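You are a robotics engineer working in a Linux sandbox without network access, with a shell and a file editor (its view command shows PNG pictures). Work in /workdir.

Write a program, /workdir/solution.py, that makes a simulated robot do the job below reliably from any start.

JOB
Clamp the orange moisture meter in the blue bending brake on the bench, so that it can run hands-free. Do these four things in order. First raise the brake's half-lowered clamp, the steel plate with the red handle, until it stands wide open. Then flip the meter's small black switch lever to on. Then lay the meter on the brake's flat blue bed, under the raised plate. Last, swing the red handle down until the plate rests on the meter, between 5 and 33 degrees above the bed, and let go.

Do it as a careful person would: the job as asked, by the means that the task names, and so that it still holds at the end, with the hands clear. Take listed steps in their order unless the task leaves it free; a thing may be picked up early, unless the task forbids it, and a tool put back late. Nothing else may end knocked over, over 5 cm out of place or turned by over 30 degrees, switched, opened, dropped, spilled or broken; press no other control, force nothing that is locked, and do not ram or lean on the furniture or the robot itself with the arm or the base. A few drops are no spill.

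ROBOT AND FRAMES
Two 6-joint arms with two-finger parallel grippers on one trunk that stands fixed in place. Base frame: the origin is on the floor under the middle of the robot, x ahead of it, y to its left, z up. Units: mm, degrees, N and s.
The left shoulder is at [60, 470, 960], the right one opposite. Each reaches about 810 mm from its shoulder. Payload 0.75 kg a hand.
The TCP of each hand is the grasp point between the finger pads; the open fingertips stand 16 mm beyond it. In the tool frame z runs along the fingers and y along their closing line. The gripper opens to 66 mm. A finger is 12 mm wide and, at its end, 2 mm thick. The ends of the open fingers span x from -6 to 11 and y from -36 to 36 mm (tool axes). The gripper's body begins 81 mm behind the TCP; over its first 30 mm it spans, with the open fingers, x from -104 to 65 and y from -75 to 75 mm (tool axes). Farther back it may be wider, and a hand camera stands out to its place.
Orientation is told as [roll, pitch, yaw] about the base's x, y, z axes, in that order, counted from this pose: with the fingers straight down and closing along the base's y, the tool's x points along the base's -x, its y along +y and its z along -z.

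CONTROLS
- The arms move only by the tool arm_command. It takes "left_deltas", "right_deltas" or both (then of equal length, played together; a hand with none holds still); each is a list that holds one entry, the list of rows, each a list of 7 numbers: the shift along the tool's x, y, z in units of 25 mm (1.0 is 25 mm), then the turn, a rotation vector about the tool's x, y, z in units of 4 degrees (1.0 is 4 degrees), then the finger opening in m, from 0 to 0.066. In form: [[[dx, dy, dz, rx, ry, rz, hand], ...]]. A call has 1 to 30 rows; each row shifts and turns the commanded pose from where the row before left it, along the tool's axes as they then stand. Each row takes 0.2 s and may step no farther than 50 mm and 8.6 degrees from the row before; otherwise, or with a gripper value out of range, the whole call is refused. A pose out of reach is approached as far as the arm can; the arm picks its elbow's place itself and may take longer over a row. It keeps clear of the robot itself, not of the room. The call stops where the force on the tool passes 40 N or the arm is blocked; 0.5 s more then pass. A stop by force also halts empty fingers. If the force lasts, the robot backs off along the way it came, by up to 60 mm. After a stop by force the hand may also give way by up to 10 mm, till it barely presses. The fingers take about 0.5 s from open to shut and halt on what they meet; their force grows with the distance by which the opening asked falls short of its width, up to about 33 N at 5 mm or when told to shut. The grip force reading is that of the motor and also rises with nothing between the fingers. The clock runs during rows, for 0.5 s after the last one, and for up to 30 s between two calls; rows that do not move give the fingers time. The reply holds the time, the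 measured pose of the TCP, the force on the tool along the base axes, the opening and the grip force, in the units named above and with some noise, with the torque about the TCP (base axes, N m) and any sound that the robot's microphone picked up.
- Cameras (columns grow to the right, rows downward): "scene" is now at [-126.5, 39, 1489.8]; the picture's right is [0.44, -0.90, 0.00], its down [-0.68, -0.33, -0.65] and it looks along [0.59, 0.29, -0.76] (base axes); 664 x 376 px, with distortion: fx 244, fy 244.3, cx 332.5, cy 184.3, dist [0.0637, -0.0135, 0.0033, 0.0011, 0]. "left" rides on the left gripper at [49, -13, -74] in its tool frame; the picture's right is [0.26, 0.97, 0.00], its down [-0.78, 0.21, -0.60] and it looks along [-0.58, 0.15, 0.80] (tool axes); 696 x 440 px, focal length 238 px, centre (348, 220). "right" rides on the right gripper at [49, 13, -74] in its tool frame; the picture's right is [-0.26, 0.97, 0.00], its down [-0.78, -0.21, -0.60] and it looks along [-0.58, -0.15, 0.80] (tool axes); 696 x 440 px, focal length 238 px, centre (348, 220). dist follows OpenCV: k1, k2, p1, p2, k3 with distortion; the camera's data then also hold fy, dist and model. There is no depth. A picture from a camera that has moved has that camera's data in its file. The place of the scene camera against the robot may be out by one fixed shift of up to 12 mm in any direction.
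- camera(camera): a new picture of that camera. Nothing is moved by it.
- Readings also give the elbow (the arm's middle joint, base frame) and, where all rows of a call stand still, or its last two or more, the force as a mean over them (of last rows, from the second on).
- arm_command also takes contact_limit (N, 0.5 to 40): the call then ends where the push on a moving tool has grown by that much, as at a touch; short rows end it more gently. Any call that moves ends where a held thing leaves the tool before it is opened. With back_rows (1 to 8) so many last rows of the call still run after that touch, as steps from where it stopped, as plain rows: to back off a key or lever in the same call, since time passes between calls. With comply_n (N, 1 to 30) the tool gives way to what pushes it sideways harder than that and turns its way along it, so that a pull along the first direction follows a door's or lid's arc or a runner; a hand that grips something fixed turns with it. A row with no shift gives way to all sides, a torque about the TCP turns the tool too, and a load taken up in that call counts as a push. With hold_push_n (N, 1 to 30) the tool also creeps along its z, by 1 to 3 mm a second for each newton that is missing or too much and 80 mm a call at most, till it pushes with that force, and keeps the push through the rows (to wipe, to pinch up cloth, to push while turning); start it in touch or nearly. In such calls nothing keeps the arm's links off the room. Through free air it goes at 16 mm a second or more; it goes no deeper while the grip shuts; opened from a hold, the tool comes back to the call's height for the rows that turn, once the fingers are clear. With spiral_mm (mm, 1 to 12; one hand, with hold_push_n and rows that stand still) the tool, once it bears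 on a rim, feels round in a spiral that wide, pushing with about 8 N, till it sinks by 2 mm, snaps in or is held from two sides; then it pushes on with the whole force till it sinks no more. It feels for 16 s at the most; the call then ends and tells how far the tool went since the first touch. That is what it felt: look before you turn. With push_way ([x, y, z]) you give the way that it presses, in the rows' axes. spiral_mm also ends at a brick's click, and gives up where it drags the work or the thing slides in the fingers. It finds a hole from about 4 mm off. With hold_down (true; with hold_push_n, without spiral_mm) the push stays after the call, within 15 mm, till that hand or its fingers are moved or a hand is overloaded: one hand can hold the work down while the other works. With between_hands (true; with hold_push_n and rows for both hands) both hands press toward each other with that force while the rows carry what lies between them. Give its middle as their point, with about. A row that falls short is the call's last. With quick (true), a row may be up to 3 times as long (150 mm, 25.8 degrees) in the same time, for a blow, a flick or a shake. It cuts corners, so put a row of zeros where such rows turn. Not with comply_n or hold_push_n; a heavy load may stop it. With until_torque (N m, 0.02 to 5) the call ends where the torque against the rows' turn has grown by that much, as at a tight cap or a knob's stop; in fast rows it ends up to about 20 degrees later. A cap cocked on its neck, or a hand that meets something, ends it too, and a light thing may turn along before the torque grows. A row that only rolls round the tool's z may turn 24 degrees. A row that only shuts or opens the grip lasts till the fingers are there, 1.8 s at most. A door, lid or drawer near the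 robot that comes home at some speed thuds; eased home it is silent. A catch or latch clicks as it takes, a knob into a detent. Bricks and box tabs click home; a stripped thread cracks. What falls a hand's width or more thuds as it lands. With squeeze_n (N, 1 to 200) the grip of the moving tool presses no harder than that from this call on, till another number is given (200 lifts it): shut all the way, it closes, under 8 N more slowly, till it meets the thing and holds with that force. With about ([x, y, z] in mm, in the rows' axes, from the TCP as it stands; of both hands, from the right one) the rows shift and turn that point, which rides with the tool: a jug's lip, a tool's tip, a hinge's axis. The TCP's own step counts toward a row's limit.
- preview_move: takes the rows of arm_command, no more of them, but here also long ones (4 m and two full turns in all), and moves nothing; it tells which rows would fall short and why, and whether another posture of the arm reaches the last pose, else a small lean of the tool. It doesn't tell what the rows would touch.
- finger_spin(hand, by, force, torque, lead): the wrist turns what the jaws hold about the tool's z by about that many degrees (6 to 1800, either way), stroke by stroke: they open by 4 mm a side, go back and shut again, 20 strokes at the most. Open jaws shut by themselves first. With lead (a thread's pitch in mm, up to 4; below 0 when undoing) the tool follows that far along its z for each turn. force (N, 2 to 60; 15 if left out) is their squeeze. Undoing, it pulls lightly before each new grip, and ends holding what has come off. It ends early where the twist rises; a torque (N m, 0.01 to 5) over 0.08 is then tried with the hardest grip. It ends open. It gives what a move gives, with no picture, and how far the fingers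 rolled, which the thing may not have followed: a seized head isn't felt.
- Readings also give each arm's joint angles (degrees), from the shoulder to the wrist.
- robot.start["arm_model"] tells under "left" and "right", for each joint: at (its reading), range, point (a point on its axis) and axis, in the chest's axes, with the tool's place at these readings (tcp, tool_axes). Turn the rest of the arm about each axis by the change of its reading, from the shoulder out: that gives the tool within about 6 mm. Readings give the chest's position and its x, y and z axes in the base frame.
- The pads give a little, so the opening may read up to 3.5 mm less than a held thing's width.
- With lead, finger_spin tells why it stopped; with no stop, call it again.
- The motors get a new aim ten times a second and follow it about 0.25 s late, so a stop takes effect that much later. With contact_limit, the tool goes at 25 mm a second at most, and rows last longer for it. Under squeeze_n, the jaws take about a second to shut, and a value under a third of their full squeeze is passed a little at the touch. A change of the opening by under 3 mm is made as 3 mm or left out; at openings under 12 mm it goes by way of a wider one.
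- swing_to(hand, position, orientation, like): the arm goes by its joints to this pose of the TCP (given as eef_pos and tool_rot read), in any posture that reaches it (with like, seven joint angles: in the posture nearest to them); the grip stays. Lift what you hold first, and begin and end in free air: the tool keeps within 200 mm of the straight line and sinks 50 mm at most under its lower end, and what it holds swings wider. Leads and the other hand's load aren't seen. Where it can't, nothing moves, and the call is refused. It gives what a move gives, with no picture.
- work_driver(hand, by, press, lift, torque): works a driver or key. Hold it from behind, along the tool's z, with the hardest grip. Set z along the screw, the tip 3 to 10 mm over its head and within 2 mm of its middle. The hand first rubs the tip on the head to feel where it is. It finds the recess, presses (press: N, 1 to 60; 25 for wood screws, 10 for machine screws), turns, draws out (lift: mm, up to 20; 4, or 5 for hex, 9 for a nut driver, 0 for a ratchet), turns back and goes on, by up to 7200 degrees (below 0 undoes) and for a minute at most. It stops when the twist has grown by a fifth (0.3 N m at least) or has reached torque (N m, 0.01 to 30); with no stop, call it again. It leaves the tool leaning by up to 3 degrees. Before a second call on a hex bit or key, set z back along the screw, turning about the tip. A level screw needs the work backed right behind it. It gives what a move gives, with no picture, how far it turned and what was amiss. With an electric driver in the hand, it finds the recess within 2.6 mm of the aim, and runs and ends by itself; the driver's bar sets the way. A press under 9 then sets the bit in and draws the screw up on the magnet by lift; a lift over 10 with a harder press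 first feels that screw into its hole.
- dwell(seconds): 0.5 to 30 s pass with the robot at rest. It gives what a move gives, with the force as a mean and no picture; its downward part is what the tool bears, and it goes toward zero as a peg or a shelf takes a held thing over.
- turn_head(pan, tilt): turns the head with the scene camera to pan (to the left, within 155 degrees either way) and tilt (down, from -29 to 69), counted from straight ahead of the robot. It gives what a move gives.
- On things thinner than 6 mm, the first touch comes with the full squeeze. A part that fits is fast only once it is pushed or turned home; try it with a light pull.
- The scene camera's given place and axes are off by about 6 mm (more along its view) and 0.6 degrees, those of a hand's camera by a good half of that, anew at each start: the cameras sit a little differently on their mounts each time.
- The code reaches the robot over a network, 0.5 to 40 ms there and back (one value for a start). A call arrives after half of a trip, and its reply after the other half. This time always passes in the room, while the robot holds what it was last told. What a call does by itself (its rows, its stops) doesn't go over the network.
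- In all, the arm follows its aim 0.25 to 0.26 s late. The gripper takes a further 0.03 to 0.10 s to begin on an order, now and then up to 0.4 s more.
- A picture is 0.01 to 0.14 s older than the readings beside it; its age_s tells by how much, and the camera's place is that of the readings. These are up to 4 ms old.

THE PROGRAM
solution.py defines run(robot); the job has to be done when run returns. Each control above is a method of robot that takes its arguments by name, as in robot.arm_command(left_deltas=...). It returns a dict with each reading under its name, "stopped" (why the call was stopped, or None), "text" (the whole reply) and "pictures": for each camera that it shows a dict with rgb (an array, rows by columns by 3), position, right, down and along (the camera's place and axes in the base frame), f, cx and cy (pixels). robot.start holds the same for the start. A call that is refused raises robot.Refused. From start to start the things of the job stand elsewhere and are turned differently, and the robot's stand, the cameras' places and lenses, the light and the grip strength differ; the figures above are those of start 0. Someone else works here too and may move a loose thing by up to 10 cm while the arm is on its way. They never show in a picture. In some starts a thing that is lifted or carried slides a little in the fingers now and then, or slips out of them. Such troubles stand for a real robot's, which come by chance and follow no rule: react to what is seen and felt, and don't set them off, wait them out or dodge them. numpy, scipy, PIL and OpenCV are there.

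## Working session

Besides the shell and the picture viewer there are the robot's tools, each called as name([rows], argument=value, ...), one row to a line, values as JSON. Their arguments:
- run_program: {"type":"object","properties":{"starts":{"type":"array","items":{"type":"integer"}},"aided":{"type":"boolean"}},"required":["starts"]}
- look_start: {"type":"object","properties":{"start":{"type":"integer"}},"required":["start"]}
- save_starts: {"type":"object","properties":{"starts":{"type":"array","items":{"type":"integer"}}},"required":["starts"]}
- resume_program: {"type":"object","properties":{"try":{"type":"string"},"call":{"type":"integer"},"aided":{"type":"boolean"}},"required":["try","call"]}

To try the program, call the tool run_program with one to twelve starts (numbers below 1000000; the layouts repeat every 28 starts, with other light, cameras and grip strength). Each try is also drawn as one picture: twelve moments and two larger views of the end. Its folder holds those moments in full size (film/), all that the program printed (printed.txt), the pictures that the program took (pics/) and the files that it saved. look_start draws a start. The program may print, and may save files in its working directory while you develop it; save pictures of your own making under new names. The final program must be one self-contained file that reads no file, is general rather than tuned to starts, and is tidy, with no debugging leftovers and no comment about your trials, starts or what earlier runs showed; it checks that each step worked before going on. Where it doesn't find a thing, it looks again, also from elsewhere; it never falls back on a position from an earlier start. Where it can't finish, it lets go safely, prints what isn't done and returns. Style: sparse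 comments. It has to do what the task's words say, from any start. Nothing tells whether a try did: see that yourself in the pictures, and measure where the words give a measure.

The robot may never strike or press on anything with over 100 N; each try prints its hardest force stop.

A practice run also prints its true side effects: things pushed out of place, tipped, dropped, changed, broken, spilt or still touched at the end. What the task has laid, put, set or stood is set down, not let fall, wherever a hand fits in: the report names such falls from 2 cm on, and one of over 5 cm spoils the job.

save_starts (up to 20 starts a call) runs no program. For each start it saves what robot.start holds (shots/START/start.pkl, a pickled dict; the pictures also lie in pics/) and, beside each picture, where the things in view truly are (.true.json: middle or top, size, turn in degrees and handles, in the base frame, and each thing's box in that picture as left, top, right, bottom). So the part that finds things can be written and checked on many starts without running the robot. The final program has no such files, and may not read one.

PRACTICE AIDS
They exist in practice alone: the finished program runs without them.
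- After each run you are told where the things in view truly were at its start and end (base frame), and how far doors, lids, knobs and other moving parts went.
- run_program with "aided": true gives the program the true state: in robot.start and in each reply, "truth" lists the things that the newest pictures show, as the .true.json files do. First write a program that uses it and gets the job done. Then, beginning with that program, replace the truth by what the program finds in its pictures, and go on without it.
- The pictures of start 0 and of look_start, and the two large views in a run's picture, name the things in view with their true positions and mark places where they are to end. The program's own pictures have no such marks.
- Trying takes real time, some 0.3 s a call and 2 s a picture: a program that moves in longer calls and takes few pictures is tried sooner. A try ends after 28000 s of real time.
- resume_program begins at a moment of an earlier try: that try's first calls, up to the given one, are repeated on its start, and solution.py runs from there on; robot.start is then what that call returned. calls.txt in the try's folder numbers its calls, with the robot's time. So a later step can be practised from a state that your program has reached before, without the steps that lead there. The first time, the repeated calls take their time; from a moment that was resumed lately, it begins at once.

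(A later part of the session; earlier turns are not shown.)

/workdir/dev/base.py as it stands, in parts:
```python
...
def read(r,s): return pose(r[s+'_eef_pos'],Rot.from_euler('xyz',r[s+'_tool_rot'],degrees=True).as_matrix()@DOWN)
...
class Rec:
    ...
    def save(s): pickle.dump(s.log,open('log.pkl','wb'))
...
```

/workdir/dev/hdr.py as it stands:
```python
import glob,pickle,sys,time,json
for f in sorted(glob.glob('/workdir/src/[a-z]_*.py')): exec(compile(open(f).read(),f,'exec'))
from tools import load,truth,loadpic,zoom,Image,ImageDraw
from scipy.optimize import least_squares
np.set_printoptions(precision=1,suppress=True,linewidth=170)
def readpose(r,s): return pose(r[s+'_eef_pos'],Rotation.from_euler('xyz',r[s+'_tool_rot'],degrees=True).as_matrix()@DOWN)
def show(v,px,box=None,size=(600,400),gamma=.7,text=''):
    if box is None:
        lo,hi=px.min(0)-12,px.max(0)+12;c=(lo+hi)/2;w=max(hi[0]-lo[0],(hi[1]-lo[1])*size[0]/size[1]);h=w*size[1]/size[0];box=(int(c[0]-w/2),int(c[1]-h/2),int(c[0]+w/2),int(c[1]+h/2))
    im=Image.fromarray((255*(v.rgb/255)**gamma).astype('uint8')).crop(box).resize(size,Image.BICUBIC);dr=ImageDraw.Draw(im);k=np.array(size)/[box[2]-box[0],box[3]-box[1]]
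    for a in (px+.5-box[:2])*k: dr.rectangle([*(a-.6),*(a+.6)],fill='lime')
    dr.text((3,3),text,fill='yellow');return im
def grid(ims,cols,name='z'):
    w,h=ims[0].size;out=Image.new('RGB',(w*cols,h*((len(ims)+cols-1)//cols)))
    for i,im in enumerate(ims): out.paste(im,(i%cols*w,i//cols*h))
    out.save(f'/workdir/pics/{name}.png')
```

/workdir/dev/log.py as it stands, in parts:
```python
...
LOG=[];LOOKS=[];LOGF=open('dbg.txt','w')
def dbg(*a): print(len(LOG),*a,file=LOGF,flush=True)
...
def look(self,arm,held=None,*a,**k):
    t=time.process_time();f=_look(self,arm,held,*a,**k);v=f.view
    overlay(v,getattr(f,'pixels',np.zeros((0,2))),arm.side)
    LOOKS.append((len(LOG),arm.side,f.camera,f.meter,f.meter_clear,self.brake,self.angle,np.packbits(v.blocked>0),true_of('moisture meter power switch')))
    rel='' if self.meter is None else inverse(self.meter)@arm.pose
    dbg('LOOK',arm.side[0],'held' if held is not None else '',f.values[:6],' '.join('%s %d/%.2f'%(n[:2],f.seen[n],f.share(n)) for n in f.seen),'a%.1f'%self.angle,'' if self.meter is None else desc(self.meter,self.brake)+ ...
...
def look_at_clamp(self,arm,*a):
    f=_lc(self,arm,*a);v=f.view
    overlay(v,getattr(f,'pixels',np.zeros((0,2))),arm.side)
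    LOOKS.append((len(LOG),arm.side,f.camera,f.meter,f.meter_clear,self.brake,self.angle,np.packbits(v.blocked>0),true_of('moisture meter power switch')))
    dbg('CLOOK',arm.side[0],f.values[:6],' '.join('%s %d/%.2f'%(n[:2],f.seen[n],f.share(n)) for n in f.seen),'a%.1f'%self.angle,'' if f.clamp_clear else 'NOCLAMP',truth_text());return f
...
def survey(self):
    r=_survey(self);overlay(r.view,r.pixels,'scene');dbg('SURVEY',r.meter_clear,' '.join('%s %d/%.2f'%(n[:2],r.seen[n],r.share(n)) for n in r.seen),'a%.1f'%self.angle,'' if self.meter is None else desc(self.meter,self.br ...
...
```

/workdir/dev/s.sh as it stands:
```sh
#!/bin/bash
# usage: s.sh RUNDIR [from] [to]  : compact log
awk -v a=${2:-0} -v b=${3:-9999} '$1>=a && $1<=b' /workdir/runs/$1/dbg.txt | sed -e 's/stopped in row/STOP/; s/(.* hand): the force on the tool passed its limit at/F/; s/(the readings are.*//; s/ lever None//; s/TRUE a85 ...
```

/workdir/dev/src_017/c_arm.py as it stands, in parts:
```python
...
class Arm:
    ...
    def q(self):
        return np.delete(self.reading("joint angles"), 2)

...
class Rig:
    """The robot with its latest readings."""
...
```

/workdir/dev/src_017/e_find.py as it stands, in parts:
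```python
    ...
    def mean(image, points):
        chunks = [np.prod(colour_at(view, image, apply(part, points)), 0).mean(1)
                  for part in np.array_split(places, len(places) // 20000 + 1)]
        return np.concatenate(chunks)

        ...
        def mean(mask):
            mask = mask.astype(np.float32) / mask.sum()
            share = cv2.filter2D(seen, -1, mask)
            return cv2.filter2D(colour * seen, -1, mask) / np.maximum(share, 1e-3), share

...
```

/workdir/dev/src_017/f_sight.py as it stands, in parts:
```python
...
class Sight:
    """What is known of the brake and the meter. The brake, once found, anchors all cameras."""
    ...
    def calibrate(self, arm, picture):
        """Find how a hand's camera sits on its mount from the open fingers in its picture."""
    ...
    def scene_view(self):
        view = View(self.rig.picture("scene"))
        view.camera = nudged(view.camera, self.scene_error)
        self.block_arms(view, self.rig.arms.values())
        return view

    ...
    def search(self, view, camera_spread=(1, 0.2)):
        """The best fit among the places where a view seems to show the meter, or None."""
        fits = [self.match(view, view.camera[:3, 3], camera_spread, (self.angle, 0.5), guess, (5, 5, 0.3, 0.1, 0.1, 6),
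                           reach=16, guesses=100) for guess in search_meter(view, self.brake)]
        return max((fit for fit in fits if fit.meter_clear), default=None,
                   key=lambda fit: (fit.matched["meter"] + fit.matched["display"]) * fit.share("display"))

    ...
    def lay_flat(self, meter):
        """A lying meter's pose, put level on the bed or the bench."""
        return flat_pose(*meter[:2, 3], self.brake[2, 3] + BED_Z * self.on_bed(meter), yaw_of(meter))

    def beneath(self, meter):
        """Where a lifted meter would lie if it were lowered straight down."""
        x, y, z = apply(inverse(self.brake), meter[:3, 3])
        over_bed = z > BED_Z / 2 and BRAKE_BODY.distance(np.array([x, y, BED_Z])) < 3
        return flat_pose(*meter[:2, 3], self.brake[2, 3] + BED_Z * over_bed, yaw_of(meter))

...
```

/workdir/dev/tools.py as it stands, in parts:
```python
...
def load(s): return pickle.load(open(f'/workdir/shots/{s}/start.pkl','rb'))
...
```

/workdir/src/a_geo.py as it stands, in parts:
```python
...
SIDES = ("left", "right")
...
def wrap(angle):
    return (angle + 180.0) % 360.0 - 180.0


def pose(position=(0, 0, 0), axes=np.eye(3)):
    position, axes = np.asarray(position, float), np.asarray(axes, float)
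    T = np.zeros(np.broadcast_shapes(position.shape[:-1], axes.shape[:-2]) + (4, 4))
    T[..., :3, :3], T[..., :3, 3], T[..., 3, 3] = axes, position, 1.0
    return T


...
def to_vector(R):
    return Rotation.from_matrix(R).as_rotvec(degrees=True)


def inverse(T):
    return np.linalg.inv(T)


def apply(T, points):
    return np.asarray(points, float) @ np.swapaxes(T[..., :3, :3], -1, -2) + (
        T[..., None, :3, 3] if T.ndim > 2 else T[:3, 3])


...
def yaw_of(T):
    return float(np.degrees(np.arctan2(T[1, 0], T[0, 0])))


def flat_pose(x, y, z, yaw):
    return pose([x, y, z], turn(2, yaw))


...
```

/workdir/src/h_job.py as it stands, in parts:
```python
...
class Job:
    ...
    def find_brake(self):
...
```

```bash
cd /workdir && dev/s.sh 026_start121 18 75
```

```text
18 l n 5 t 37.4 at [ 473.9 261. 1066.8] F [-1 2 0] o 43.5 
19 l n 8 t 39.5 at [ 423.7 241.1 1087.7] F [ 9 -10 -2] o 43.5 
20 l n 5 t 41.7 at [ 423.7 241.2 1087.6] F [-1 3 -1] o 65.5 
21 CLOOK l [ 0.1 -1.7 -0.7 0.6 -0.2 0.8] be 0/0.00 br 345/0.64 cl 211/0.59 me 0/0.00 di 0/0.00 a83.5 TRUE (-192.0,-237.4,0.0|-9.0) tilt0 sw-25
22 l n 30 t 49.0 at [ 222.4 324.1 1272.6] F [ 4 -4 12] o 65.5 
23 l n 8 t 51.1 at [ 192.3 406.1 1160.1] F [ 5 -4 9] o 65.5 
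24 SURVEY True be 44/0.70 br 194/0.74 cl 90/0.72 me 22/0.63 di 9/0.79 a84.8 (-191.9,-238.0,0.0|-9.8) TRUE (-192.0,-237.4,0.0|-9.0) tilt0 sw-25
24 == find_meter
25 SURVEY True be 44/0.69 br 194/0.74 cl 91/0.72 me 22/0.63 di 9/0.79 a84.8 (-191.6,-238.1,0.0|-9.6) TRUE (-192.0,-237.4,0.0|-9.0) tilt0 sw-25
25 == carry right g-10 t38 c+1 (-230.0,-145.0,0.0|-0.0)
25 == take right g-10 t38 c+1
26 r n 22 t 63.4 at [361.7 -58.5 940.5] F [-5 -6 3] o 65.9 
27 LOOK r [18. -4.5 2.3 -1.5 0.6 4.3] be 115/0.48 br 15/0.03 me 118/0.78 di 60/0.93 a84.8 (-195.2,-225.1,0.0|-8.3) tcp [ 25.6 -70.6 81.9] t37 off TRUE (-219.9,-226.4,0.0|-8.0) tilt0 sw-25
28 r n 7 t 65.5 at [359.9 -27.1 921.4] F [ -7 -11 2] o 65.9 
29 r n 4 t 66.9 at [360.6 -16.3 905.3] F [ -7 -11 4] o 65.9 
30 LOOK r [ 1.5 -1.3 -2.7 -0.1 0.4 0.1] be 81/0.17 br 15/0.30 me 165/0.79 di 85/0.94 a84.8 (-193.8,-227.3,0.0|-8.0) tcp [ -0. -26.2 41.7] t38 off TRUE (-219.9,-226.4,0.0|-8.0) tilt0 sw-25
31 r n 8 t 69.2 at [363.1 -2.2 881.2] F [ -8 -11 3] o 65.9 
32 r n 5 t 71.0 at [363.2 -0.4 881.3] F [ -6 -11 3] o 55.5 
33 LOOK r held [ 6.7 -3.5 -7.1 0.4 -1.5 -0.1] be 57/0.73 br 9/0.24 me 151/0.72 di 107/0.91 a84.8 (-187.8,-229.4,-6.6|-8.2) tcp [ 0. -10.1 20. ] t38 off TRUE (-220.9,-225.4,0.0|-8.0) tilt0 sw-25
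34 r n 15 t 74.7 at [344.4 46.4 893. ] F [ -9 -16 -2] o 55.5 
35 LOOK r held [13.2 1. -2.4 -3.3 -2.1 2.3] be 82/0.75 br 174/0.39 me 151/0.68 di 107/0.81 a84.8 (-201.1,-179.5,9.2|-0.8) tcp [ -0. -10.1 19.9] t38 off TRUE (-247.3,-176.5,16.0|-3.0) tilt2 sw-25
36 r n 12 t 77.9 at [329. 80.8 896.9] F [ -7 -15 0] o 55.5 
37 LOOK r held [ 2.1 1.1 -0.1 0.4 0.9 -0.8] be 42/0.32 br 142/0.18 me 153/0.69 di 107/0.79 a84.8 (-230.5,-144.6,16.0|0.2) tcp [ 0.1 -10.2 19.9] t38 off TRUE (-275.2,-142.5,21.0|-2.0) tilt4 sw-25
37 == set_down (-230.0,-145.0,0.0|-0.0)
38 r n 4 t 79.4 at [330.5 80.1 886.2] F [1 4 5] o 55.5 
39 LOOK r held [ 0.7 0.7 -0.6 0.6 0.9 -0.4] be 57/0.61 br 129/0.18 me 153/0.70 di 107/0.80 a84.8 (-228.7,-144.5,4.8|-0.2) tcp [ 0.1 -10.1 19.9] t38 off TRUE (-274.1,-143.5,10.0|-1.0) tilt4 sw-25
40 r n 2 t 80.6 at [331.3 78.3 879. ] F [3 3 3] o 55.5 
41 LOOK r held [-3.8 -0.2 0.5 0. 0.3 0.2] be 54/0.60 br 124/0.14 me 153/0.71 di 107/0.80 a84.8 (-232.2,-147.3,-1.3|0.1) tcp [ 0.1 -10.1 19.9] t38 off TRUE (-274.1,-145.5,4.0|-1.0) tilt3 sw-25
41 == let_go
42 r n 1 t 81.5 at [327. 78.3 879.2] F [1 2 0] o 55.5 
43 r n 5 t 83.1 at [326.7 79.2 879.5] F [-1 1 2] o 65.9 
44 r n 7 t 85.0 at [325.6 63.4 905.4] F [ 9 16 -6] o 65.9 heard=thud
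45 r n 8 t 87.1 at [328.3 33.6 939.5] F [ 8 15 -4] o 65.9 
46 LOOK r [20.7 4.3 -3.8 -1.9 -2.4 0.3] be 112/0.64 br 258/0.11 me 125/0.00 di 64/0.14 a84.8 (-232.2,-147.3,0.0|0.1) tcp [ 21.6 -50.5 74.8] t37 NOMETER TRUE (-268.7,-213.5,-860.0|-6.0) tilt0 sw-25
46 !! carry Trouble("the meter doesn't lie where it was put")
47 r n 25 t 95.6 at [ 253. -407.7 1137.6] F [5 4 8] o 65.9 
47 == find_meter
48 SURVEY False be 47/0.73 br 194/0.74 cl 91/0.73 me 23/0.01 di 10/0.00 a84.8 (-232.2,-147.3,0.0|0.1) TRUE a85.0
49 SURVEY False be 47/0.73 br 194/0.74 cl 90/0.71 me 23/0.01 di 10/0.00 a84.9 (-232.2,-147.3,0.0|0.1) TRUE a85.0
50 r n 25 t 106.7 at [ 345. -11.8 1024.9] F [ -5 -13 -3] o 65.9 
51 LOOK r [28.6 -7.6 -1. 2.3 1.9 -2.4] be 119/0.68 br 386/0.25 me 62/0.07 di 34/0.00 a84.9 (-232.2,-147.3,0.0|0.1) tcp [ 46. -107.9 163. ] t11 NOMETER TRUE a85.0
52 r n 7 t 111.6 at [ 461.6 -15.9 1025. ] F [-12 -19 -9] o 65.9 
53 LOOK r [1.4 0.1 6.7 0.8 3.1 0.1] be 112/0.76 br 244/0.41 me 29/0.04 di 0/0.00 a84.9 (-232.2,-147.3,0.0|0.1) tcp [ 135.4 -104.7 170.8] t10 NOMETER TRUE a85.0
54 r n 28 t 120.3 at [ 284.9 -415.3 1144.3] F [4 4 7] o 65.9 
55 l n 30 t 127.1 at [ 273.3 158.8 1050. ] F [-8 14 -6] o 65.5 
56 l n 4 t 128.4 at [ 329.7 130.1 1025.3] F [-9 16 -6] o 65.5 
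57 LOOK l [-1.8 4.3 -1. 1.3 1.3 0.5] be 135/0.66 br 361/0.75 me 77/0.17 di 42/0.03 a84.9 (-232.2,-147.3,0.0|0.1) tcp [ 1. 46.1 163.4] t11 NOMETER TRUE a85.0
57 !! find_meter Trouble('the meter is not to be seen')
58 l n 30 t 138.3 at [ 156.1 347.4 1150.5] F [ 6 -4 12] o 65.5 
59 l n 5 t 139.8 at [ 187.7 411.2 1156.5] F [ 5 -4 11] o 65.5 
59 == find_meter
60 SURVEY False be 47/0.72 br 194/0.74 cl 90/0.72 me 23/0.00 di 10/0.00 a84.9 (-232.2,-147.3,0.0|0.1) TRUE a85.0
61 SURVEY False be 47/0.74 br 194/0.75 cl 90/0.72 me 23/0.01 di 10/0.00 a84.9 (-232.2,-147.3,0.0|0.1) TRUE a85.0
62 r n 26 t 150.6 at [ 344.7 -9.2 1024. ] F [ -4 -16 -4] o 65.9 
63 LOOK r [14.5 3.6 27.3 -1.2 1.3 -0.5] be 122/0.72 br 350/0.28 me 67/0.00 di 36/0.00 a84.9 (-232.2,-147.3,0.0|0.1) tcp [ 31.7 -94.1 190.4] t8 NOMETER TRUE (-268.7,-213.5,-860.0|-6.0) tilt0
64 r n 5 t 155.3 at [ 461.6 -20.4 1025.4] F [ -9 -15 -4] o 65.9 
65 LOOK r [ -5.8 -3.4 -21.3 0.6 -1.1 -0. ] be 116/0.73 br 254/0.34 me 23/0.00 di 0/0.00 a84.9 (-232.2,-147.3,0.0|0.1) tcp [ 128.2 -112.6 143.3] t10 NOMETER TRUE a85.0
66 r n 26 t 163.7 at [ 292.3 -414.8 1150.9] F [5 5 8] o 65.9 
67 l n 30 t 170.3 at [ 272.5 157.5 1049.3] F [-8 14 -7] o 65.5 
68 l n 4 t 171.6 at [ 329.9 131.7 1027.6] F [-8 16 -5] o 65.5 
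69 LOOK l [ 0.2 0.3 -0.2 -0.1 0.1 -0.1] be 140/0.64 br 368/0.75 me 77/0.17 di 41/0.03 a84.9 (-232.2,-147.3,0.0|0.1) tcp [ 3.2 43.7 166.6] t10 NOMETER TRUE a85.0
69 !! find_meter Trouble('the meter is not to be seen')
70 l n 30 t 181.5 at [ 156.5 347.2 1148.9] F [ 5 -4 11] o 65.5 
71 l n 5 t 183.0 at [ 187.7 410.3 1154.1] F [ 4 -5 12] o 65.5 
71 == find_meter
72 SURVEY False be 47/0.73 br 194/0.74 cl 90/0.72 me 23/0.01 di 10/0.00 a84.9 (-232.2,-147.3,0.0|0.1) TRUE a85.0
73 SURVEY False be 47/0.73 br 194/0.74 cl 90/0.73 me 23/0.01 di 10/0.00 a84.9 (-232.2,-147.3,0.0|0.1) TRUE a85.0
74 r n 26 t 194.5 at [ 341.5 -9.3 1020.7] F [ -4 -14 -3] o 65.9 
75 LOOK r [-0.3 2.9 18. -0.7 -1. -0.2] be 128/0.73 br 298/0.31 me 77/0.00 di 39/0.00 a84.9 (-232.2,-147.3,0.0|0.1) tcp [ 13.7 -94.7 177.9] t9 NOMETER TRUE (-268.7,-213.5,-860.0|-6.0) tilt0
```

View /workdir/runs/026_start121/film.png

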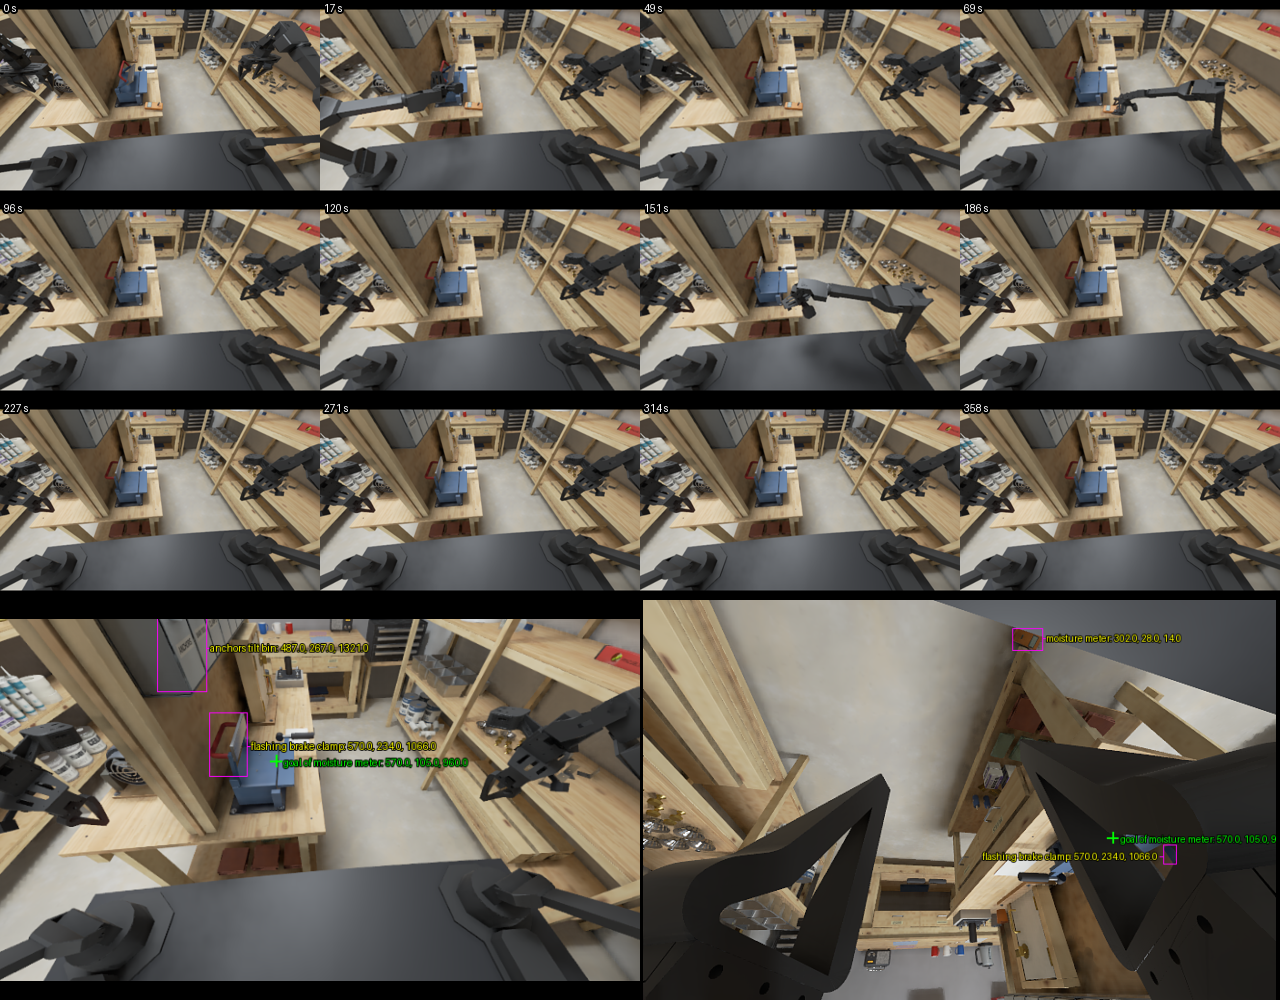

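```bash
cd /workdir/runs/026_start121 && python3 -c "
from PIL import Image
ims=[Image.open(f'fit_{n:03d}_right.jpg').resize((928,587)) for n in (27,30,35,39)]
W=Image.new('RGB',(1856,1174))
for i,im in enumerate(ims): W.paste(im,((i%2)*928,(i//2)*587))
W.save('/workdir/pics/z.png')"; ls; ls pics | head -30
```

```text
calls.txt
dbg.txt
film
film.png
fit_002_scene.jpg
fit_007_left.jpg
fit_009_left.jpg
fit_021_left.jpg
fit_024_scene.jpg
fit_025_scene.jpg
fit_027_right.jpg
fit_030_right.jpg
fit_033_right.jpg
fit_035_right.jpg
fit_037_right.jpg
fit_039_right.jpg
fit_041_right.jpg
fit_046_right.jpg
fit_048_scene.jpg
fit_049_scene.jpg
fit_051_right.jpg
fit_053_right.jpg
fit_057_left.jpg
fit_060_scene.jpg
fit_061_scene.jpg
fit_063_right.jpg
fit_065_right.jpg
fit_069_left.jpg
fit_072_scene.jpg
fit_073_scene.jpg
fit_075_right.jpg
fit_077_right.jpg
fit_081_left.jpg
fit_084_scene.jpg
fit_085_scene.jpg
fit_087_right.jpg
fit_089_right.jpg
fit_093_left.jpg
fit_096_scene.jpg
fit_097_scene.jpg
fit_099_right.jpg
fit_101_right.jpg
fit_105_left.jpg
fit_108_scene.jpg
fit_109_scene.jpg
fit_111_right.jpg
fit_113_right.jpg
fit_117_left.jpg
log.pkl
looks.pkl
pics
printed.txt
solution.py
000_left.json
000_left.png
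000_right.json
000_right.png
000_scene.json
000_scene.png
001_scene.json
001_scene.png
002_scene.json
002_scene.png
009_left.json
009_left.png
011_left.json
011_left.png
026_left.json
026_left.png
030_scene.json
030_scene.png
031_scene.json
031_scene.png
034_right.json
034_right.png
037_right.json
037_right.png
041_right.json
041_right.png
044_right.json
044_right.png
046_right.json
046_right.png
```

View /workdir/pics/z.png

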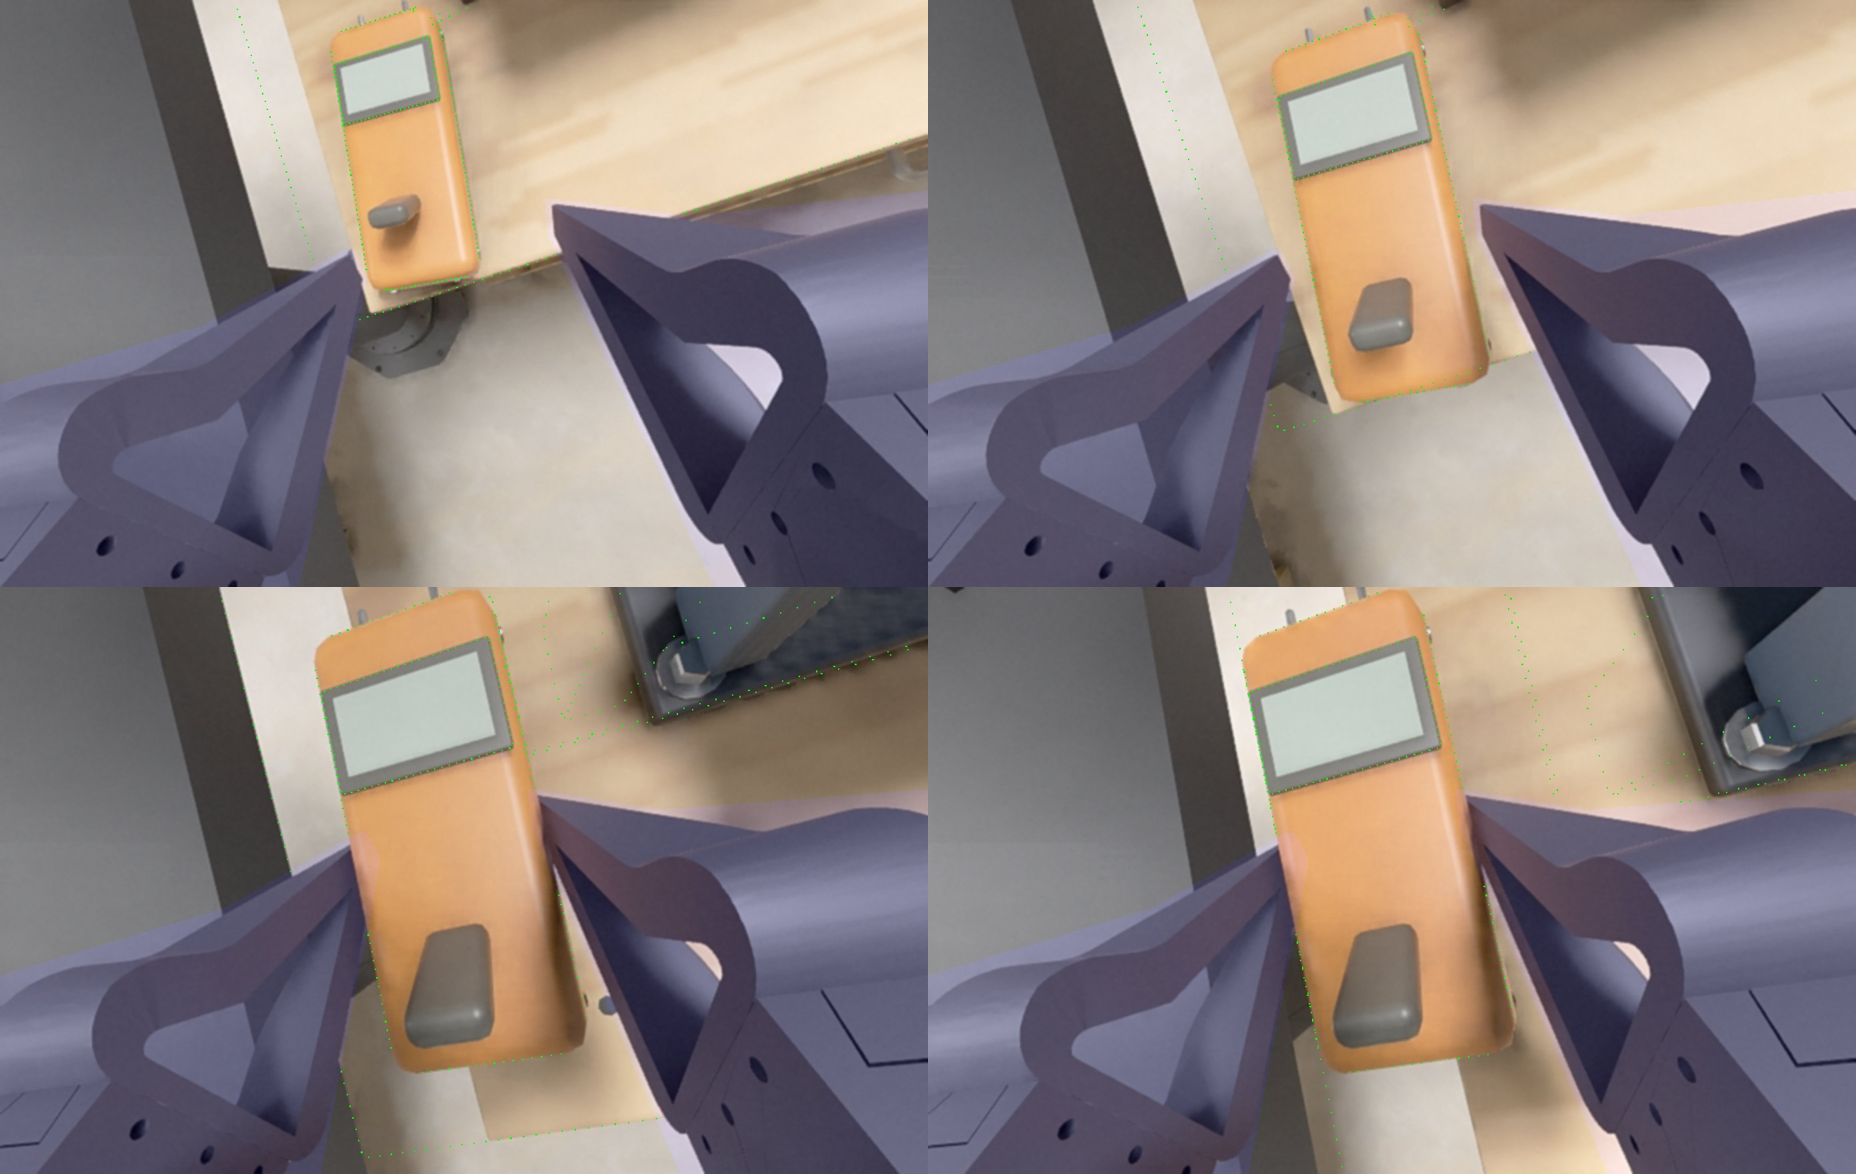

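```bash
cd /workdir && ls dev; ls runs | tr '\n' ' '; echo; nproc; cat runs/026_start121/pics/034_right.json | head -c 900; echo; head -12 runs/026_start121/calls.txt | cut -c1-160; python3 - <<'E'
import pickle
L=pickle.load(open('/workdir/runs/026_start121/log.pkl','rb'))
print(L[26][0],L[26][1],list(L[26][2].keys()))
print(L[26][2]['truth'][:3])
E
```

```text
_lit.py
_shim.py
_x.py
ba.pkl
ba.py
base.py
build.py
c1.py
cal.pkl
cal.py
cal2.py
disp.pkl
dp.py
dq.py
dr.py
drop.py
ds.py
dt.py
e1.py
e2.py
f1.py
f2.py
f3.py
feat.pkl
hdr.py
jk.py
jl.py
jm.py
jp.py
jq.py
kin.py
lagrows.pkl
lk.py
log.py
lv.py
m2.py
m3.py
mc.pkl
mc.py
mc2.py
mc3.py
mc4.pkl
mc4.py
p1.py
pl.py
pl_before.txt
pl_new.txt
plot.py
pm.py
rt.py
s.sh
s1.py
s2.py
seq.pkl
sheet.py
shim.py
src_010
src_011
src_017
st.py
study.py
t.py
tools.py
wr.py
x1.py
x2.py
xc.py
002_start1 004_start0 005_start0 006_start0 007_start0 007_start3 007_start7 008_start0 009_start1 009_start2 009_start3 009_start8 009_start9 010_start13 010_start22 010_start26 010_start6 010_start7 010_start9 011_start32 011_start33 011_start38 011_start39 011_start40 011_start42 012_start15 012_start16 012_start18 012_start21 012_start24 012_start42 013_start21 014_start21 015_start21 016_start21 017_start17 017_start19 017_start20 017_start21 017_start23 017_start25 017_start27 017_start42 018_start100 018_start101 018_start102 018_start103 018_start104 018_start105 018_start106 018_start107 019_start100 020_start100 021_start108 021_start109 021_start110 021_start111 021_start112 021_start113 021_start114 021_start115 021_start116 021_start117 021_start118 021_start119 022_start111 023_start111 024_start13 024_start16 024_start6 024_start8 025_start100 026_start120 026_start121 026_start122 026_start123 026_start124 026_start125 026_start126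 026_start153 
2
{"position": [374.1, -68.1, 1030.0], "right": [0.9173, -0.3663, -0.1566], "down": [-0.3725, -0.928, -0.0116], "along": [-0.1411, 0.069, -0.9876], "f": 238.1, "cx": 348.0, "cy": 220.0, "age_s": 0.036}
1 0.2 s camera
2 0.8 s camera
3 6.9 s arm_command
4 9.8 s arm_command
5 16.5 s arm_command
6 18.6 s arm_command
7 18.7 s camera
8 21.3 s arm_command
9 21.3 s camera
10 22.9 s arm_command
11 24.6 s arm_command
12 26.1 s arm_command
camera {'camera': 'right'} ['stopped', 'text', 'taken', 'truth']
[{'name': 'flashing brake clamp', 'centre': [570.0, 234.0, 1066.0], 'handles': [[570.0, 286.0, 1071.0]], 'moves': 'turns', 'axis': [-1.0, 0.0, 0.0], 'pivot': [570.0, 235.0, 981.0], 'now': 85.0, 'shut_open': [0.0, 85.0]}, {'name': 'moisture meter power switch', 'centre': [345.0, -26.0, 904.0], 'handles': [[345.0, -29.0, 912.0]], 'moves': 'turns', 'axis': [-0.99, 0.14, 0.0], 'pivot': [346.0, -19.0, 890.0], 'now': -0.0, 'shut_open': [0.0, 50.0]}, {'name': 'moisture meter', 'centre': [351.0, 15.0, 874.0], 'size': [56.0, 143.0, 28.0], 'yaw': -8.0, 'tilt': 0, 'foot_top_z': [860.0, 888.0]}]
```

```bash
cd /workdir && cat dev/lk.py | head -60; cat dev/base.py | head -30; cat dev/build.py; ls shots | head -40 | tr '\n' ' '; for r in runs/01[1-8]* runs/02[1-6]*; do n=$(grep -c 'TRUE (' $r/dbg.txt 2>/dev/null); echo -n "$(basename $r):$n "; done
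```

```text
exec(open('/workdir/dev/hdr.py').read())
import os,re
def looks(run):
    d=f'/workdir/runs/{run}';LOG=pickle.load(open(d+'/log.pkl','rb'));L=pickle.load(open(d+'/looks.pkl','rb'))
    cams=[i+1 for i,x in enumerate(LOG) if x[0]=='camera'];files=sorted((f for f in glob.glob(d+'/pics/*.png') if not os.path.basename(f).startswith('000')),key=lambda f:int(os.path.basename(f).split('_')[0]))
    assert len(cams)==len(files),(len(cams),len(files))
    out=[]
    for i,side,cam,meter,clear,brake,angle,blocked,sw,*rest in L:
        f=files[cams.index(i)];T={t['name']:t for t in LOG[i-1][2].get('truth') or []}
        out.append(dict(run=run,i=i,side=side,cam=cam,meter=meter,clear=clear,brake=brake,angle=angle,blocked=blocked,file=f,T=T))
    return out
def view_of(l):
    p=json.load(open(l['file'][:-4]+'.json'));p['rgb']=np.array(Image.open(l['file']).convert('RGB'));v=View(p);v.camera=l['cam']
    v.blocked=np.unpackbits(l['blocked'])[:v.blocked.size].reshape(v.blocked.shape);return v
RUNS=['008_start0']+['009_start%d'%s for s in(1,2,3,8,9)]
import numpy as np, cv2, pickle
from scipy.spatial.transform import Rotation as Rot
np.set_printoptions(precision=1,suppress=True,linewidth=170)
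DOWN=np.diag([-1.,1,-1])
def unit(v): v=np.asarray(v,float); return v/np.linalg.norm(v)
def rot(axis,deg): return Rot.from_rotvec(unit(axis)*np.radians(deg)).as_matrix()
def pose(p,R):
    T=np.eye(4);T[:3,:3]=R;T[:3,3]=p;return T
def aim(z,x):
    z=unit(z);y=unit(np.cross(z,x));return np.c_[np.cross(y,z),y,z]
def read(r,s): return pose(r[s+'_eef_pos'],Rot.from_euler('xyz',r[s+'_tool_rot'],degrees=True).as_matrix()@DOWN)
def rpy(R): return Rot.from_matrix(R@DOWN).as_euler('xyz',degrees=True)
def diff(A,B): return B[:3,3]-A[:3,3], np.degrees(Rot.from_matrix(B[:3,:3]@A[:3,:3].T).as_rotvec())
class Rec:
    def __init__(s,robot): s.robot=robot;s.log=[('start',{},robot.start)];s.last=robot.start;s.cmd={k:read(robot.start,k) for k in('left','right')}
    def call(s,name,**kw):
        r=getattr(s.robot,name)(**kw);s.log.append((name,kw,r))
        if 'left_eef_pos' in r: s.last=r
        return r
    def save(s): pickle.dump(s.log,open('log.pkl','wb'))
    def go(s,side,T,grip=0.066,step=30,turn=6,hold=0,**kw):
        A=s.cmd[side];dp,dr=diff(A,T)
        n=max(1,int(np.ceil(max(np.linalg.norm(dp)/step,np.linalg.norm(dr)/turn))));rows=[];P=A
        for i in range(1,n+1):
            Q=pose(A[:3,3]+dp*i/n,Rot.from_rotvec(np.radians(dr)*i/n).as_matrix()@A[:3,:3]);D=np.linalg.inv(P)@Q
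            rows.append([*(D[:3,3]/25),*(np.degrees(Rot.from_matrix(D[:3,:3]).as_rotvec())/4),grip]);P=Q
        rows+=[[0]*6+[grip]]*hold
        for i in range(0,len(rows),30):
            r=s.call('arm_command',**{side+'_deltas':[[list(map(float,x)) for x in rows[i:i+30]]]},**kw)
            if r['stopped']: break
import sys,glob
src=''.join(open(f).read() for f in sorted(glob.glob('/workdir/src/[a-z]_*.py')))
for f in sys.argv[1:]: src+='\n\n'+open(f).read()
open('/workdir/solution.py','w').write(src)
0 1 10 11 12 13 14 15 16 17 18 19 2 20 21 22 23 24 25 26 27 3 4 5 6 7 8 9 011_start32:54 011_start33:50 011_start38:45 011_start39:36 011_start40:36 011_start42:119 012_start15:48 012_start16:52 012_start18:47 012_start21:77 012_start24:48 012_start42:510 013_start21: 014_start21: 015_start21: 016_start21: 017_start17:63 017_start19:48 017_start20:40 017_start21:49 017_start23:38 017_start25:45 017_start27:52 017_start42:48 018_start100:0 018_start101:0 018_start102:0 018_start103:0 018_start104:0 018_start105:0 018_start106:0 018_start107:0 021_start108:46 021_start109:46 021_start110:29 021_start111:60 021_start112:38 021_start113:37 021_start114:53 021_start115:40 021_start116:54 021_start117:50 021_start118:53 021_start119:38 022_start111:27 023_start111:22 024_start13:18 024_start16:18 024_start6:18 024_start8:18 025_start100:46 026_start120:39 026_start121:19 026_start122:46 026_start123:37 026_start124:37 026_start125:40 026_start126:59 026_start153:43 
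```

```bash
cd /workdir && cat dev/hdr.py; cat > dev/rp.py <<'E'
"""Replays the looks of recorded runs with the present Sight."""
import sys,os,glob,json,pickle,re,copy,time
os.environ['OMP_NUM_THREADS']=os.environ['OPENBLAS_NUM_THREADS']='1'
from PIL import Image
SRC=os.environ.get('SRC','/workdir/src')
exec(''.join(open(f).read() for f in sorted(glob.glob(SRC+'/[a-z]_*.py'))))
cv2.setNumThreads(1)
np.set_printoptions(precision=1,suppress=True,linewidth=200)
START=pickle.load(open('/workdir/shots/0/start.pkl','rb'))
def load(f):
    p=json.load(open(f[:-4]+'.json'));p['rgb']=np.array(Image.open(f).convert('RGB'));return p
class Fake:
    def __init__(s): s.start=dict(START)
def events(run):
    d=f'/workdir/runs/{run}';LOG=pickle.load(open(d+'/log.pkl','rb'))
    cams=[i+1 for i,x in enumerate(LOG) if x[0]=='camera']
    files=sorted((f for f in glob.glob(d+'/pics/*.png') if not os.path.basename(f).startswith('000')),key=lambda f:int(os.path.basename(f).split('_')[0]))
    assert len(cams)==len(files)
    ev=[];state=dict(START);done=0
    for ln in open(d+'/dbg.txt'):
        w=ln.split();i=int(w[0])
        if w[1] not in('LOOK','CLOOK','SURVEY','=='): continue
        for x in LOG[done:i]: state.update(x[2])
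        done=i
        if w[1]=='==':
            ev.append(dict(i=i,kind=w[2]));continue
        a=float(re.search(r' a(-?[\d.]+)',ln).group(1))
        ev.append(dict(i=i,kind=w[1],side=LOG[i-1][1]['camera'],held=w[3]=='held',state=dict(state),file=files[cams.index(i)],angle=a,
                       T={t['name']:t for t in LOG[i-1][2].get('truth') or []},line=ln))
    return d,files,ev
def true_meter(T):
    m=T.get('moisture meter')
    return None if m is None else flat_pose(*m['centre'][:2],m['centre'][2]-14,m['yaw'])@pose([0,-6.5,0])
class Replay:
    def __init__(s,run):
        s.run=run;s.d,files,s.ev=events(run);s.rig=Rig(Fake());s.sight=Sight(s.rig);s.rig.picture=lambda c:load(s.file);s.held=None
        for side,arm in s.rig.arms.items():
            e=next((e for e in s.ev if e.get('side')==side),None);p=load(f'{s.d}/pics/000_{side}.png')
            if e:
                s.rig.state=dict(e['state']);q=load(e['file']);p.update({k:q[k] for k in('position','right','down','along')})
            s.sight.calibrate(arm,p)
        s.rig.state=dict(START);s.file=files[0];assert s.sight.find_brake(s.sight.scene_view())
        c=next(e['T']['flashing brake clamp'] for e in s.ev if 'flashing brake clamp' in e.get('T',{}))
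        s.true_brake=pose(np.array(c['pivot'])-[0,0,121])
    def step(s,e):
        sight=s.sight
        if e['kind']=='let_go' and sight.meter is not None: sight.meter=sight.beneath(sight.meter);s.held=None
        if 'file' not in e: return
        s.rig.state,s.file=dict(e['state']),e['file']
        if e['kind']=='SURVEY': s.held=None;return sight.survey()
        arm=s.rig.arms[e['side']]
        if e['kind']=='CLOOK':
            if abs(sight.angle-e['angle'])>4: sight.angle=e['angle']
            return sight.look_at_clamp(arm,3)
        if not e['held']:
            if s.held is not None: sight.meter=sight.lay_flat(sight.meter)
            return sight.look(arm)
        if s.held is None: s.held=inverse(arm.pose)@sight.meter;s.held[1,3]=0
        fit=sight.look(arm,s.held)
        if fit.meter_clear: s.held=inverse(arm.pose)@sight.meter
        sight.meter=arm.pose@s.held
        return fit
    def error(s,e):
        t=true_meter(e['T'])
        if t is None or s.sight.meter is None: return None
        a,b=inverse(s.sight.brake)@s.sight.meter,inverse(s.true_brake)@t
        return np.r_[a[:3,3]-b[:3,3],wrap(yaw_of(a)-yaw_of(b))]
RUNS=[os.path.basename(r) for p in('011','012','017','021','026') for r in sorted(glob.glob(f'/workdir/runs/{p}_*')) if not r.endswith('012_start42')]
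E
cat > dev/rp1.py <<'E'
exec(open('/workdir/dev/rp.py').read())
from multiprocessing import Pool
def work(run):
    R=Replay(run);out=[]
    for e in R.ev:
        fit=R.step(e)
        if fit is None or e['kind']=='SURVEY': continue
        arm=R.rig.arms[e['side']];t=true_meter(e['T']);row=dict(run=run,i=e['i'],kind=e['kind'],side=e['side'],held=e['held'],q=arm.q,read=arm.read_pose,shift=arm.shift,twist=to_vector(arm.twist),
            err=R.error(e),clear=fit.meter_clear,seen=dict(fit.seen),matched=dict(fit.matched),values=fit.values,brake=R.sight.brake,true_brake=R.true_brake,anchored=fit.anchored,tilt=e['T'].get('moisture meter',{}).get('tilt'))
        out.append(row)
    return out
if __name__=='__main__':
    t=time.time()
    with Pool(2) as p: rows=sum(p.map(work,RUNS,1),[])
    pickle.dump(rows,open(sys.argv[1],'wb'));print(len(rows),time.time()-t)
E
timeout 570 python3 dev/rp1.py dev/rp_base.pkl
```

```text
import glob,pickle,sys,time,json
for f in sorted(glob.glob('/workdir/src/[a-z]_*.py')): exec(compile(open(f).read(),f,'exec'))
from tools import load,truth,loadpic,zoom,Image,ImageDraw
from scipy.optimize import least_squares
np.set_printoptions(precision=1,suppress=True,linewidth=170)
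def readpose(r,s): return pose(r[s+'_eef_pos'],Rotation.from_euler('xyz',r[s+'_tool_rot'],degrees=True).as_matrix()@DOWN)
def show(v,px,box=None,size=(600,400),gamma=.7,text=''):
    if box is None:
        lo,hi=px.min(0)-12,px.max(0)+12;c=(lo+hi)/2;w=max(hi[0]-lo[0],(hi[1]-lo[1])*size[0]/size[1]);h=w*size[1]/size[0];box=(int(c[0]-w/2),int(c[1]-h/2),int(c[0]+w/2),int(c[1]+h/2))
    im=Image.fromarray((255*(v.rgb/255)**gamma).astype('uint8')).crop(box).resize(size,Image.BICUBIC);dr=ImageDraw.Draw(im);k=np.array(size)/[box[2]-box[0],box[3]-box[1]]
    for a in (px+.5-box[:2])*k: dr.rectangle([*(a-.6),*(a+.6)],fill='lime')
    dr.text((3,3),text,fill='yellow');return im
def grid(ims,cols,name='z'):
    w,h=ims[0].size;out=Image.new('RGB',(w*cols,h*((len(ims)+cols-1)//cols)))
    for i,im in enumerate(ims): out.paste(im,(i%cols*w,i//cols*h))
    out.save(f'/workdir/pics/{name}.png')
```

```bash
cd /workdir && cp -r src dev/src_026 && (SRC=/workdir/dev/src_026 nohup python3 dev/rp1.py dev/rp_base.pkl > dev/rp_base.txt 2>&1; cat dev/rp_base.txt)
```

```text
1688 578.047714471817
```

```bash
cd /workdir && cat > dev/rp2.py <<'E'
exec(open('/workdir/dev/rp.py').read())
rows=pickle.load(open(sys.argv[1],'rb'))
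import itertools
for run,g in itertools.groupby(rows,lambda r:r['run']):
    g=list(g);B=g[0]['brake'];TB=g[0]['true_brake']
    D=B@inverse(TB)
    txt=f"{run[:3]}_{run[9:]:4s} dB {apply(D,TB[:3,3]+[-200,-200,0])-(TB[:3,3]+[-200,-200,0])} {yaw_of(B):4.1f}"
    for side in SIDES:
        s=np.array([r['shift'] for r in g if r['side']==side and r['anchored']])
        if len(s): txt+=f" {side[0]} {s.mean(0)} sd{s.std(0).max():.0f}"
    e=np.array([r['err'] for r in g if r['err'] is not None and r['clear'] and r['kind']=='LOOK'])
    print(txt,'err max',np.abs(e).max(0).round().astype(int))
E
python3 dev/rp2.py dev/rp_base.pkl
```

```text
011_32   dB [ 0.8 -2.9  0.4] -0.8 l [ -1.9 -10.9   5.3] sd3 r [ 1.3 -4.8  5.5] sd2 err max [2 2 3 1]
011_33   dB [-2.5 -9.4 -0.3] -0.1 l [ -5.7 -13.2   3.4] sd2 r [  0.3 -13.1   1.6] sd2 err max [3 2 4 1]
011_38   dB [12.3 -2.8  1.3]  0.0 l [12.6  4.5  0.8] sd6 r [10.5 -0.2  5.3] sd2 err max [2 2 4 1]
011_39   dB [ -9.  -11.7   1.6]  0.4 l [-17.  -16.7   3.9] sd5 r [ -5.4 -13.2   9.8] sd2 err max [1 2 3 1]
011_40   dB [13.2 -9.8  0. ]  0.1 l [ 11.4 -14.7   4. ] sd3 r [ 14.6 -11.4   1.9] sd3 err max [2 4 2 1]
011_42   dB [-3.7  0.5  0.7]  0.2 l [-6.2 -4.   2.4] sd2 r [-2.4 -2.7  3.5] sd1 err max [3 2 3 2]
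012_15   dB [-1.1  7.7  0.2] -0.3 l [-1.1  4.7  4. ] sd4 r [-1.5  3.1 -1.4] sd1 err max [5 3 5 1]
012_16   dB [ -5.  -11.3  -0.6] -0.2 l [ 3.2  1.7 -0.3] sd5 r [ -5.5 -11.5   1.1] sd1 err max [2 2 4 1]
012_18   dB [-5.8 -5.4  1.9]  0.1 l [-10.3 -10.3   5.1] sd1 r [-2.2 -9.8  7.3] sd1 err max [2 2 4 1]
012_21   dB [5.1 9.2 0.9]  0.3 l [6.  4.8 4.8] sd3 r [5.1 9.2 2.5] sd3 err max [2 2 7 1]
012_24   dB [ -9.7 -14.2   0. ] -0.4 l [-10.7 -15.4  -0.9] sd2 r [-12.  -12.2  -0.2] sd1 err max [2 4 3 1]
017_17   dB [14.4  3.5 -1.1] -0.2 l [16.5  6.8 -0.1] sd1 r [11.1  5.7  1.7] sd3 err max [ 2 10  3  1]
017_19   dB [-1.  13.3  0.9]  0.2 l [ 2.1 16.5  1.9] sd4 r [-3.  13.9 -1.9] sd5 err max [6 3 3 1]
017_20   dB [-7.5 12.6  0.4]  0.3 l [-9.8  8.2  2. ] sd3 r [-8.1 12.4  0.5] sd1 err max [2 2 3 1]
017_21   dB [5.1 9.2 0.9]  0.3 l [4.8 3.1 6.4] sd4 r [5.3 8.1 2.6] sd1 err max [2 2 3 1]
017_23   dB [-10.6   0.    0.6]  0.8 l [-15.2  -2.2   0. ] sd4 r [-14.5   2.4  -3. ] sd2 err max [2 2 7 1]
017_25   dB [-10.9  11.5   1.2]  0.6 l [-10.1  10.1   4.3] sd3 r [-11.5  14.3   1.5] sd4 err max [2 3 3 1]
017_27   dB [ 2.8 -7.7 -0.1] -0.3 l [ 9.7 -2.2 -0.7] sd3 r [-0.1 -6.   0.3] sd2 err max [4 5 4 2]
017_42   dB [-3.3  0.5  0.6]  0.2 l [-6.9 -4.7  2.1] sd2 r [-2.1 -2.7  2.9] sd1 err max [2 1 3 1]
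021_108  dB [-4.4 11.5  1.1]  0.2 l [-5.7 10.7  0.4] sd2 r [-7.4 13.6 -0.3] sd2 err max [7 5 2 1]
021_109  dB [ 1.7  0.7 -0.5]  0.3 l [ 2.6 -0.2  2.4] sd3 r [0.8 3.6 0.5] sd4 err max [3 3 3 1]
021_110  dB [-1.7  7.1  1.8]  0.2 l [-6.9 -3.7  5.5] sd5 r [ 0.4  5.6 10. ] sd2 err max [2 1 2 0]
021_111  dB [ 3.5 -8.8 -0.9]  0.6 l [10.1 -3.5 -2.7] sd2 r [ 3.4 -7.7 -1.1] sd1 err max [1 2 2 1]
021_112  dB [ -1.3 -15.9   0.7]  0.2 l [ -1.1 -11.5  -1.1] sd5 r [ -2.  -15.7   5.8] sd3 err max [5 4 2 0]
021_113  dB [-2.4  5.  -0.3]  0.8 l [-1.5  8.2 -2.2] sd2 r [-2.1  5.2  3.3] sd2 err max [2 3 2 1]
021_114  dB [-5.3 -6.  -0.2] -0.5 l [-4.2  1.9 -2.3] sd4 r [-5.5 -6.8  0.7] sd1 err max [2 3 6 1]
021_115  dB [-5.5 -0.3  2.3]  0.1 l [-6.2  6.4 -0.6] sd6 r [-4.5 -1.5  5.1] sd1 err max [2 2 3 1]
021_116  dB [15.8 13.8  1.4]  0.3 l [12.5  6.1  5.3] sd3 r [16.8 11.6  5.8] sd2 err max [3 6 4 1]
021_117  dB [22.7 -5.3  0. ]  0.1 l [19.2 -9.4  3.8] sd2 r [24.8 -8.7  1.9] sd1 err max [3 3 3 1]
021_118  dB [ 8.8 12.6  0.5] -0.3 l [3.3 3.6 6.1] sd2 r [14.4  4.  13.3] sd2 err max [4 2 2 1]
021_119  dB [10.4 -1.2  0.8]  0.3 l [ 5.6 -4.7 -0.3] sd3 r [12.3 -4.   4.2] sd3 err max [4 4 3 1]
026_120  dB [  6.1 -10.9   1.8]  0.1 l [  2.1 -18.3   5.1] sd1 r [ 4.6 -8.7  7.2] sd3 err max [3 3 2 1]
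026_121  dB [-10.5   0.6   0.9]  0.2 l [-7.6  4.5  4.2] sd2 r [77.3 -9.   0.2] sd25 err max [46  4 11  2]
026_122  dB [3.6 2.2 1.6]  0.2 l [ 7.1 13.9 -1.4] sd5 r [-0.8  6.8  3.6] sd2 err max [2 2 3 1]
026_123  dB [-12.9   9.9   2. ]  0.1 l [-20.6   4.    4.3] sd5 r [-8.9  8.1  9.6] sd2 err max [2 3 2 1]
026_124  dB [ 6.7 -1.3  2. ]  0.2 l [ 4.9 -5.6  6.5] sd3 r [ 7.7 -2.5  3.7] sd2 err max [2 4 6 1]
026_125  dB [ 7.5 -3.5 -0.6]  0.1 l [ 1.9 -9.   2.9] sd2 r [10.9 -5.8  3.4] sd1 err max [2 2 2 1]
026_126  dB [-2.1 10.2  0.3]  0.3 l [-4.8  5.3  1.8] sd2 r [-0.5  7.6  2.5] sd2 err max [2 4 6 1]
026_153  dB [ 1.9  4.9 -0.2]  0.7 l [-4.2 -0.6  3.5] sd2 r [6.4 3.8 3.9] sd1 err max [2 3 2 1]
```

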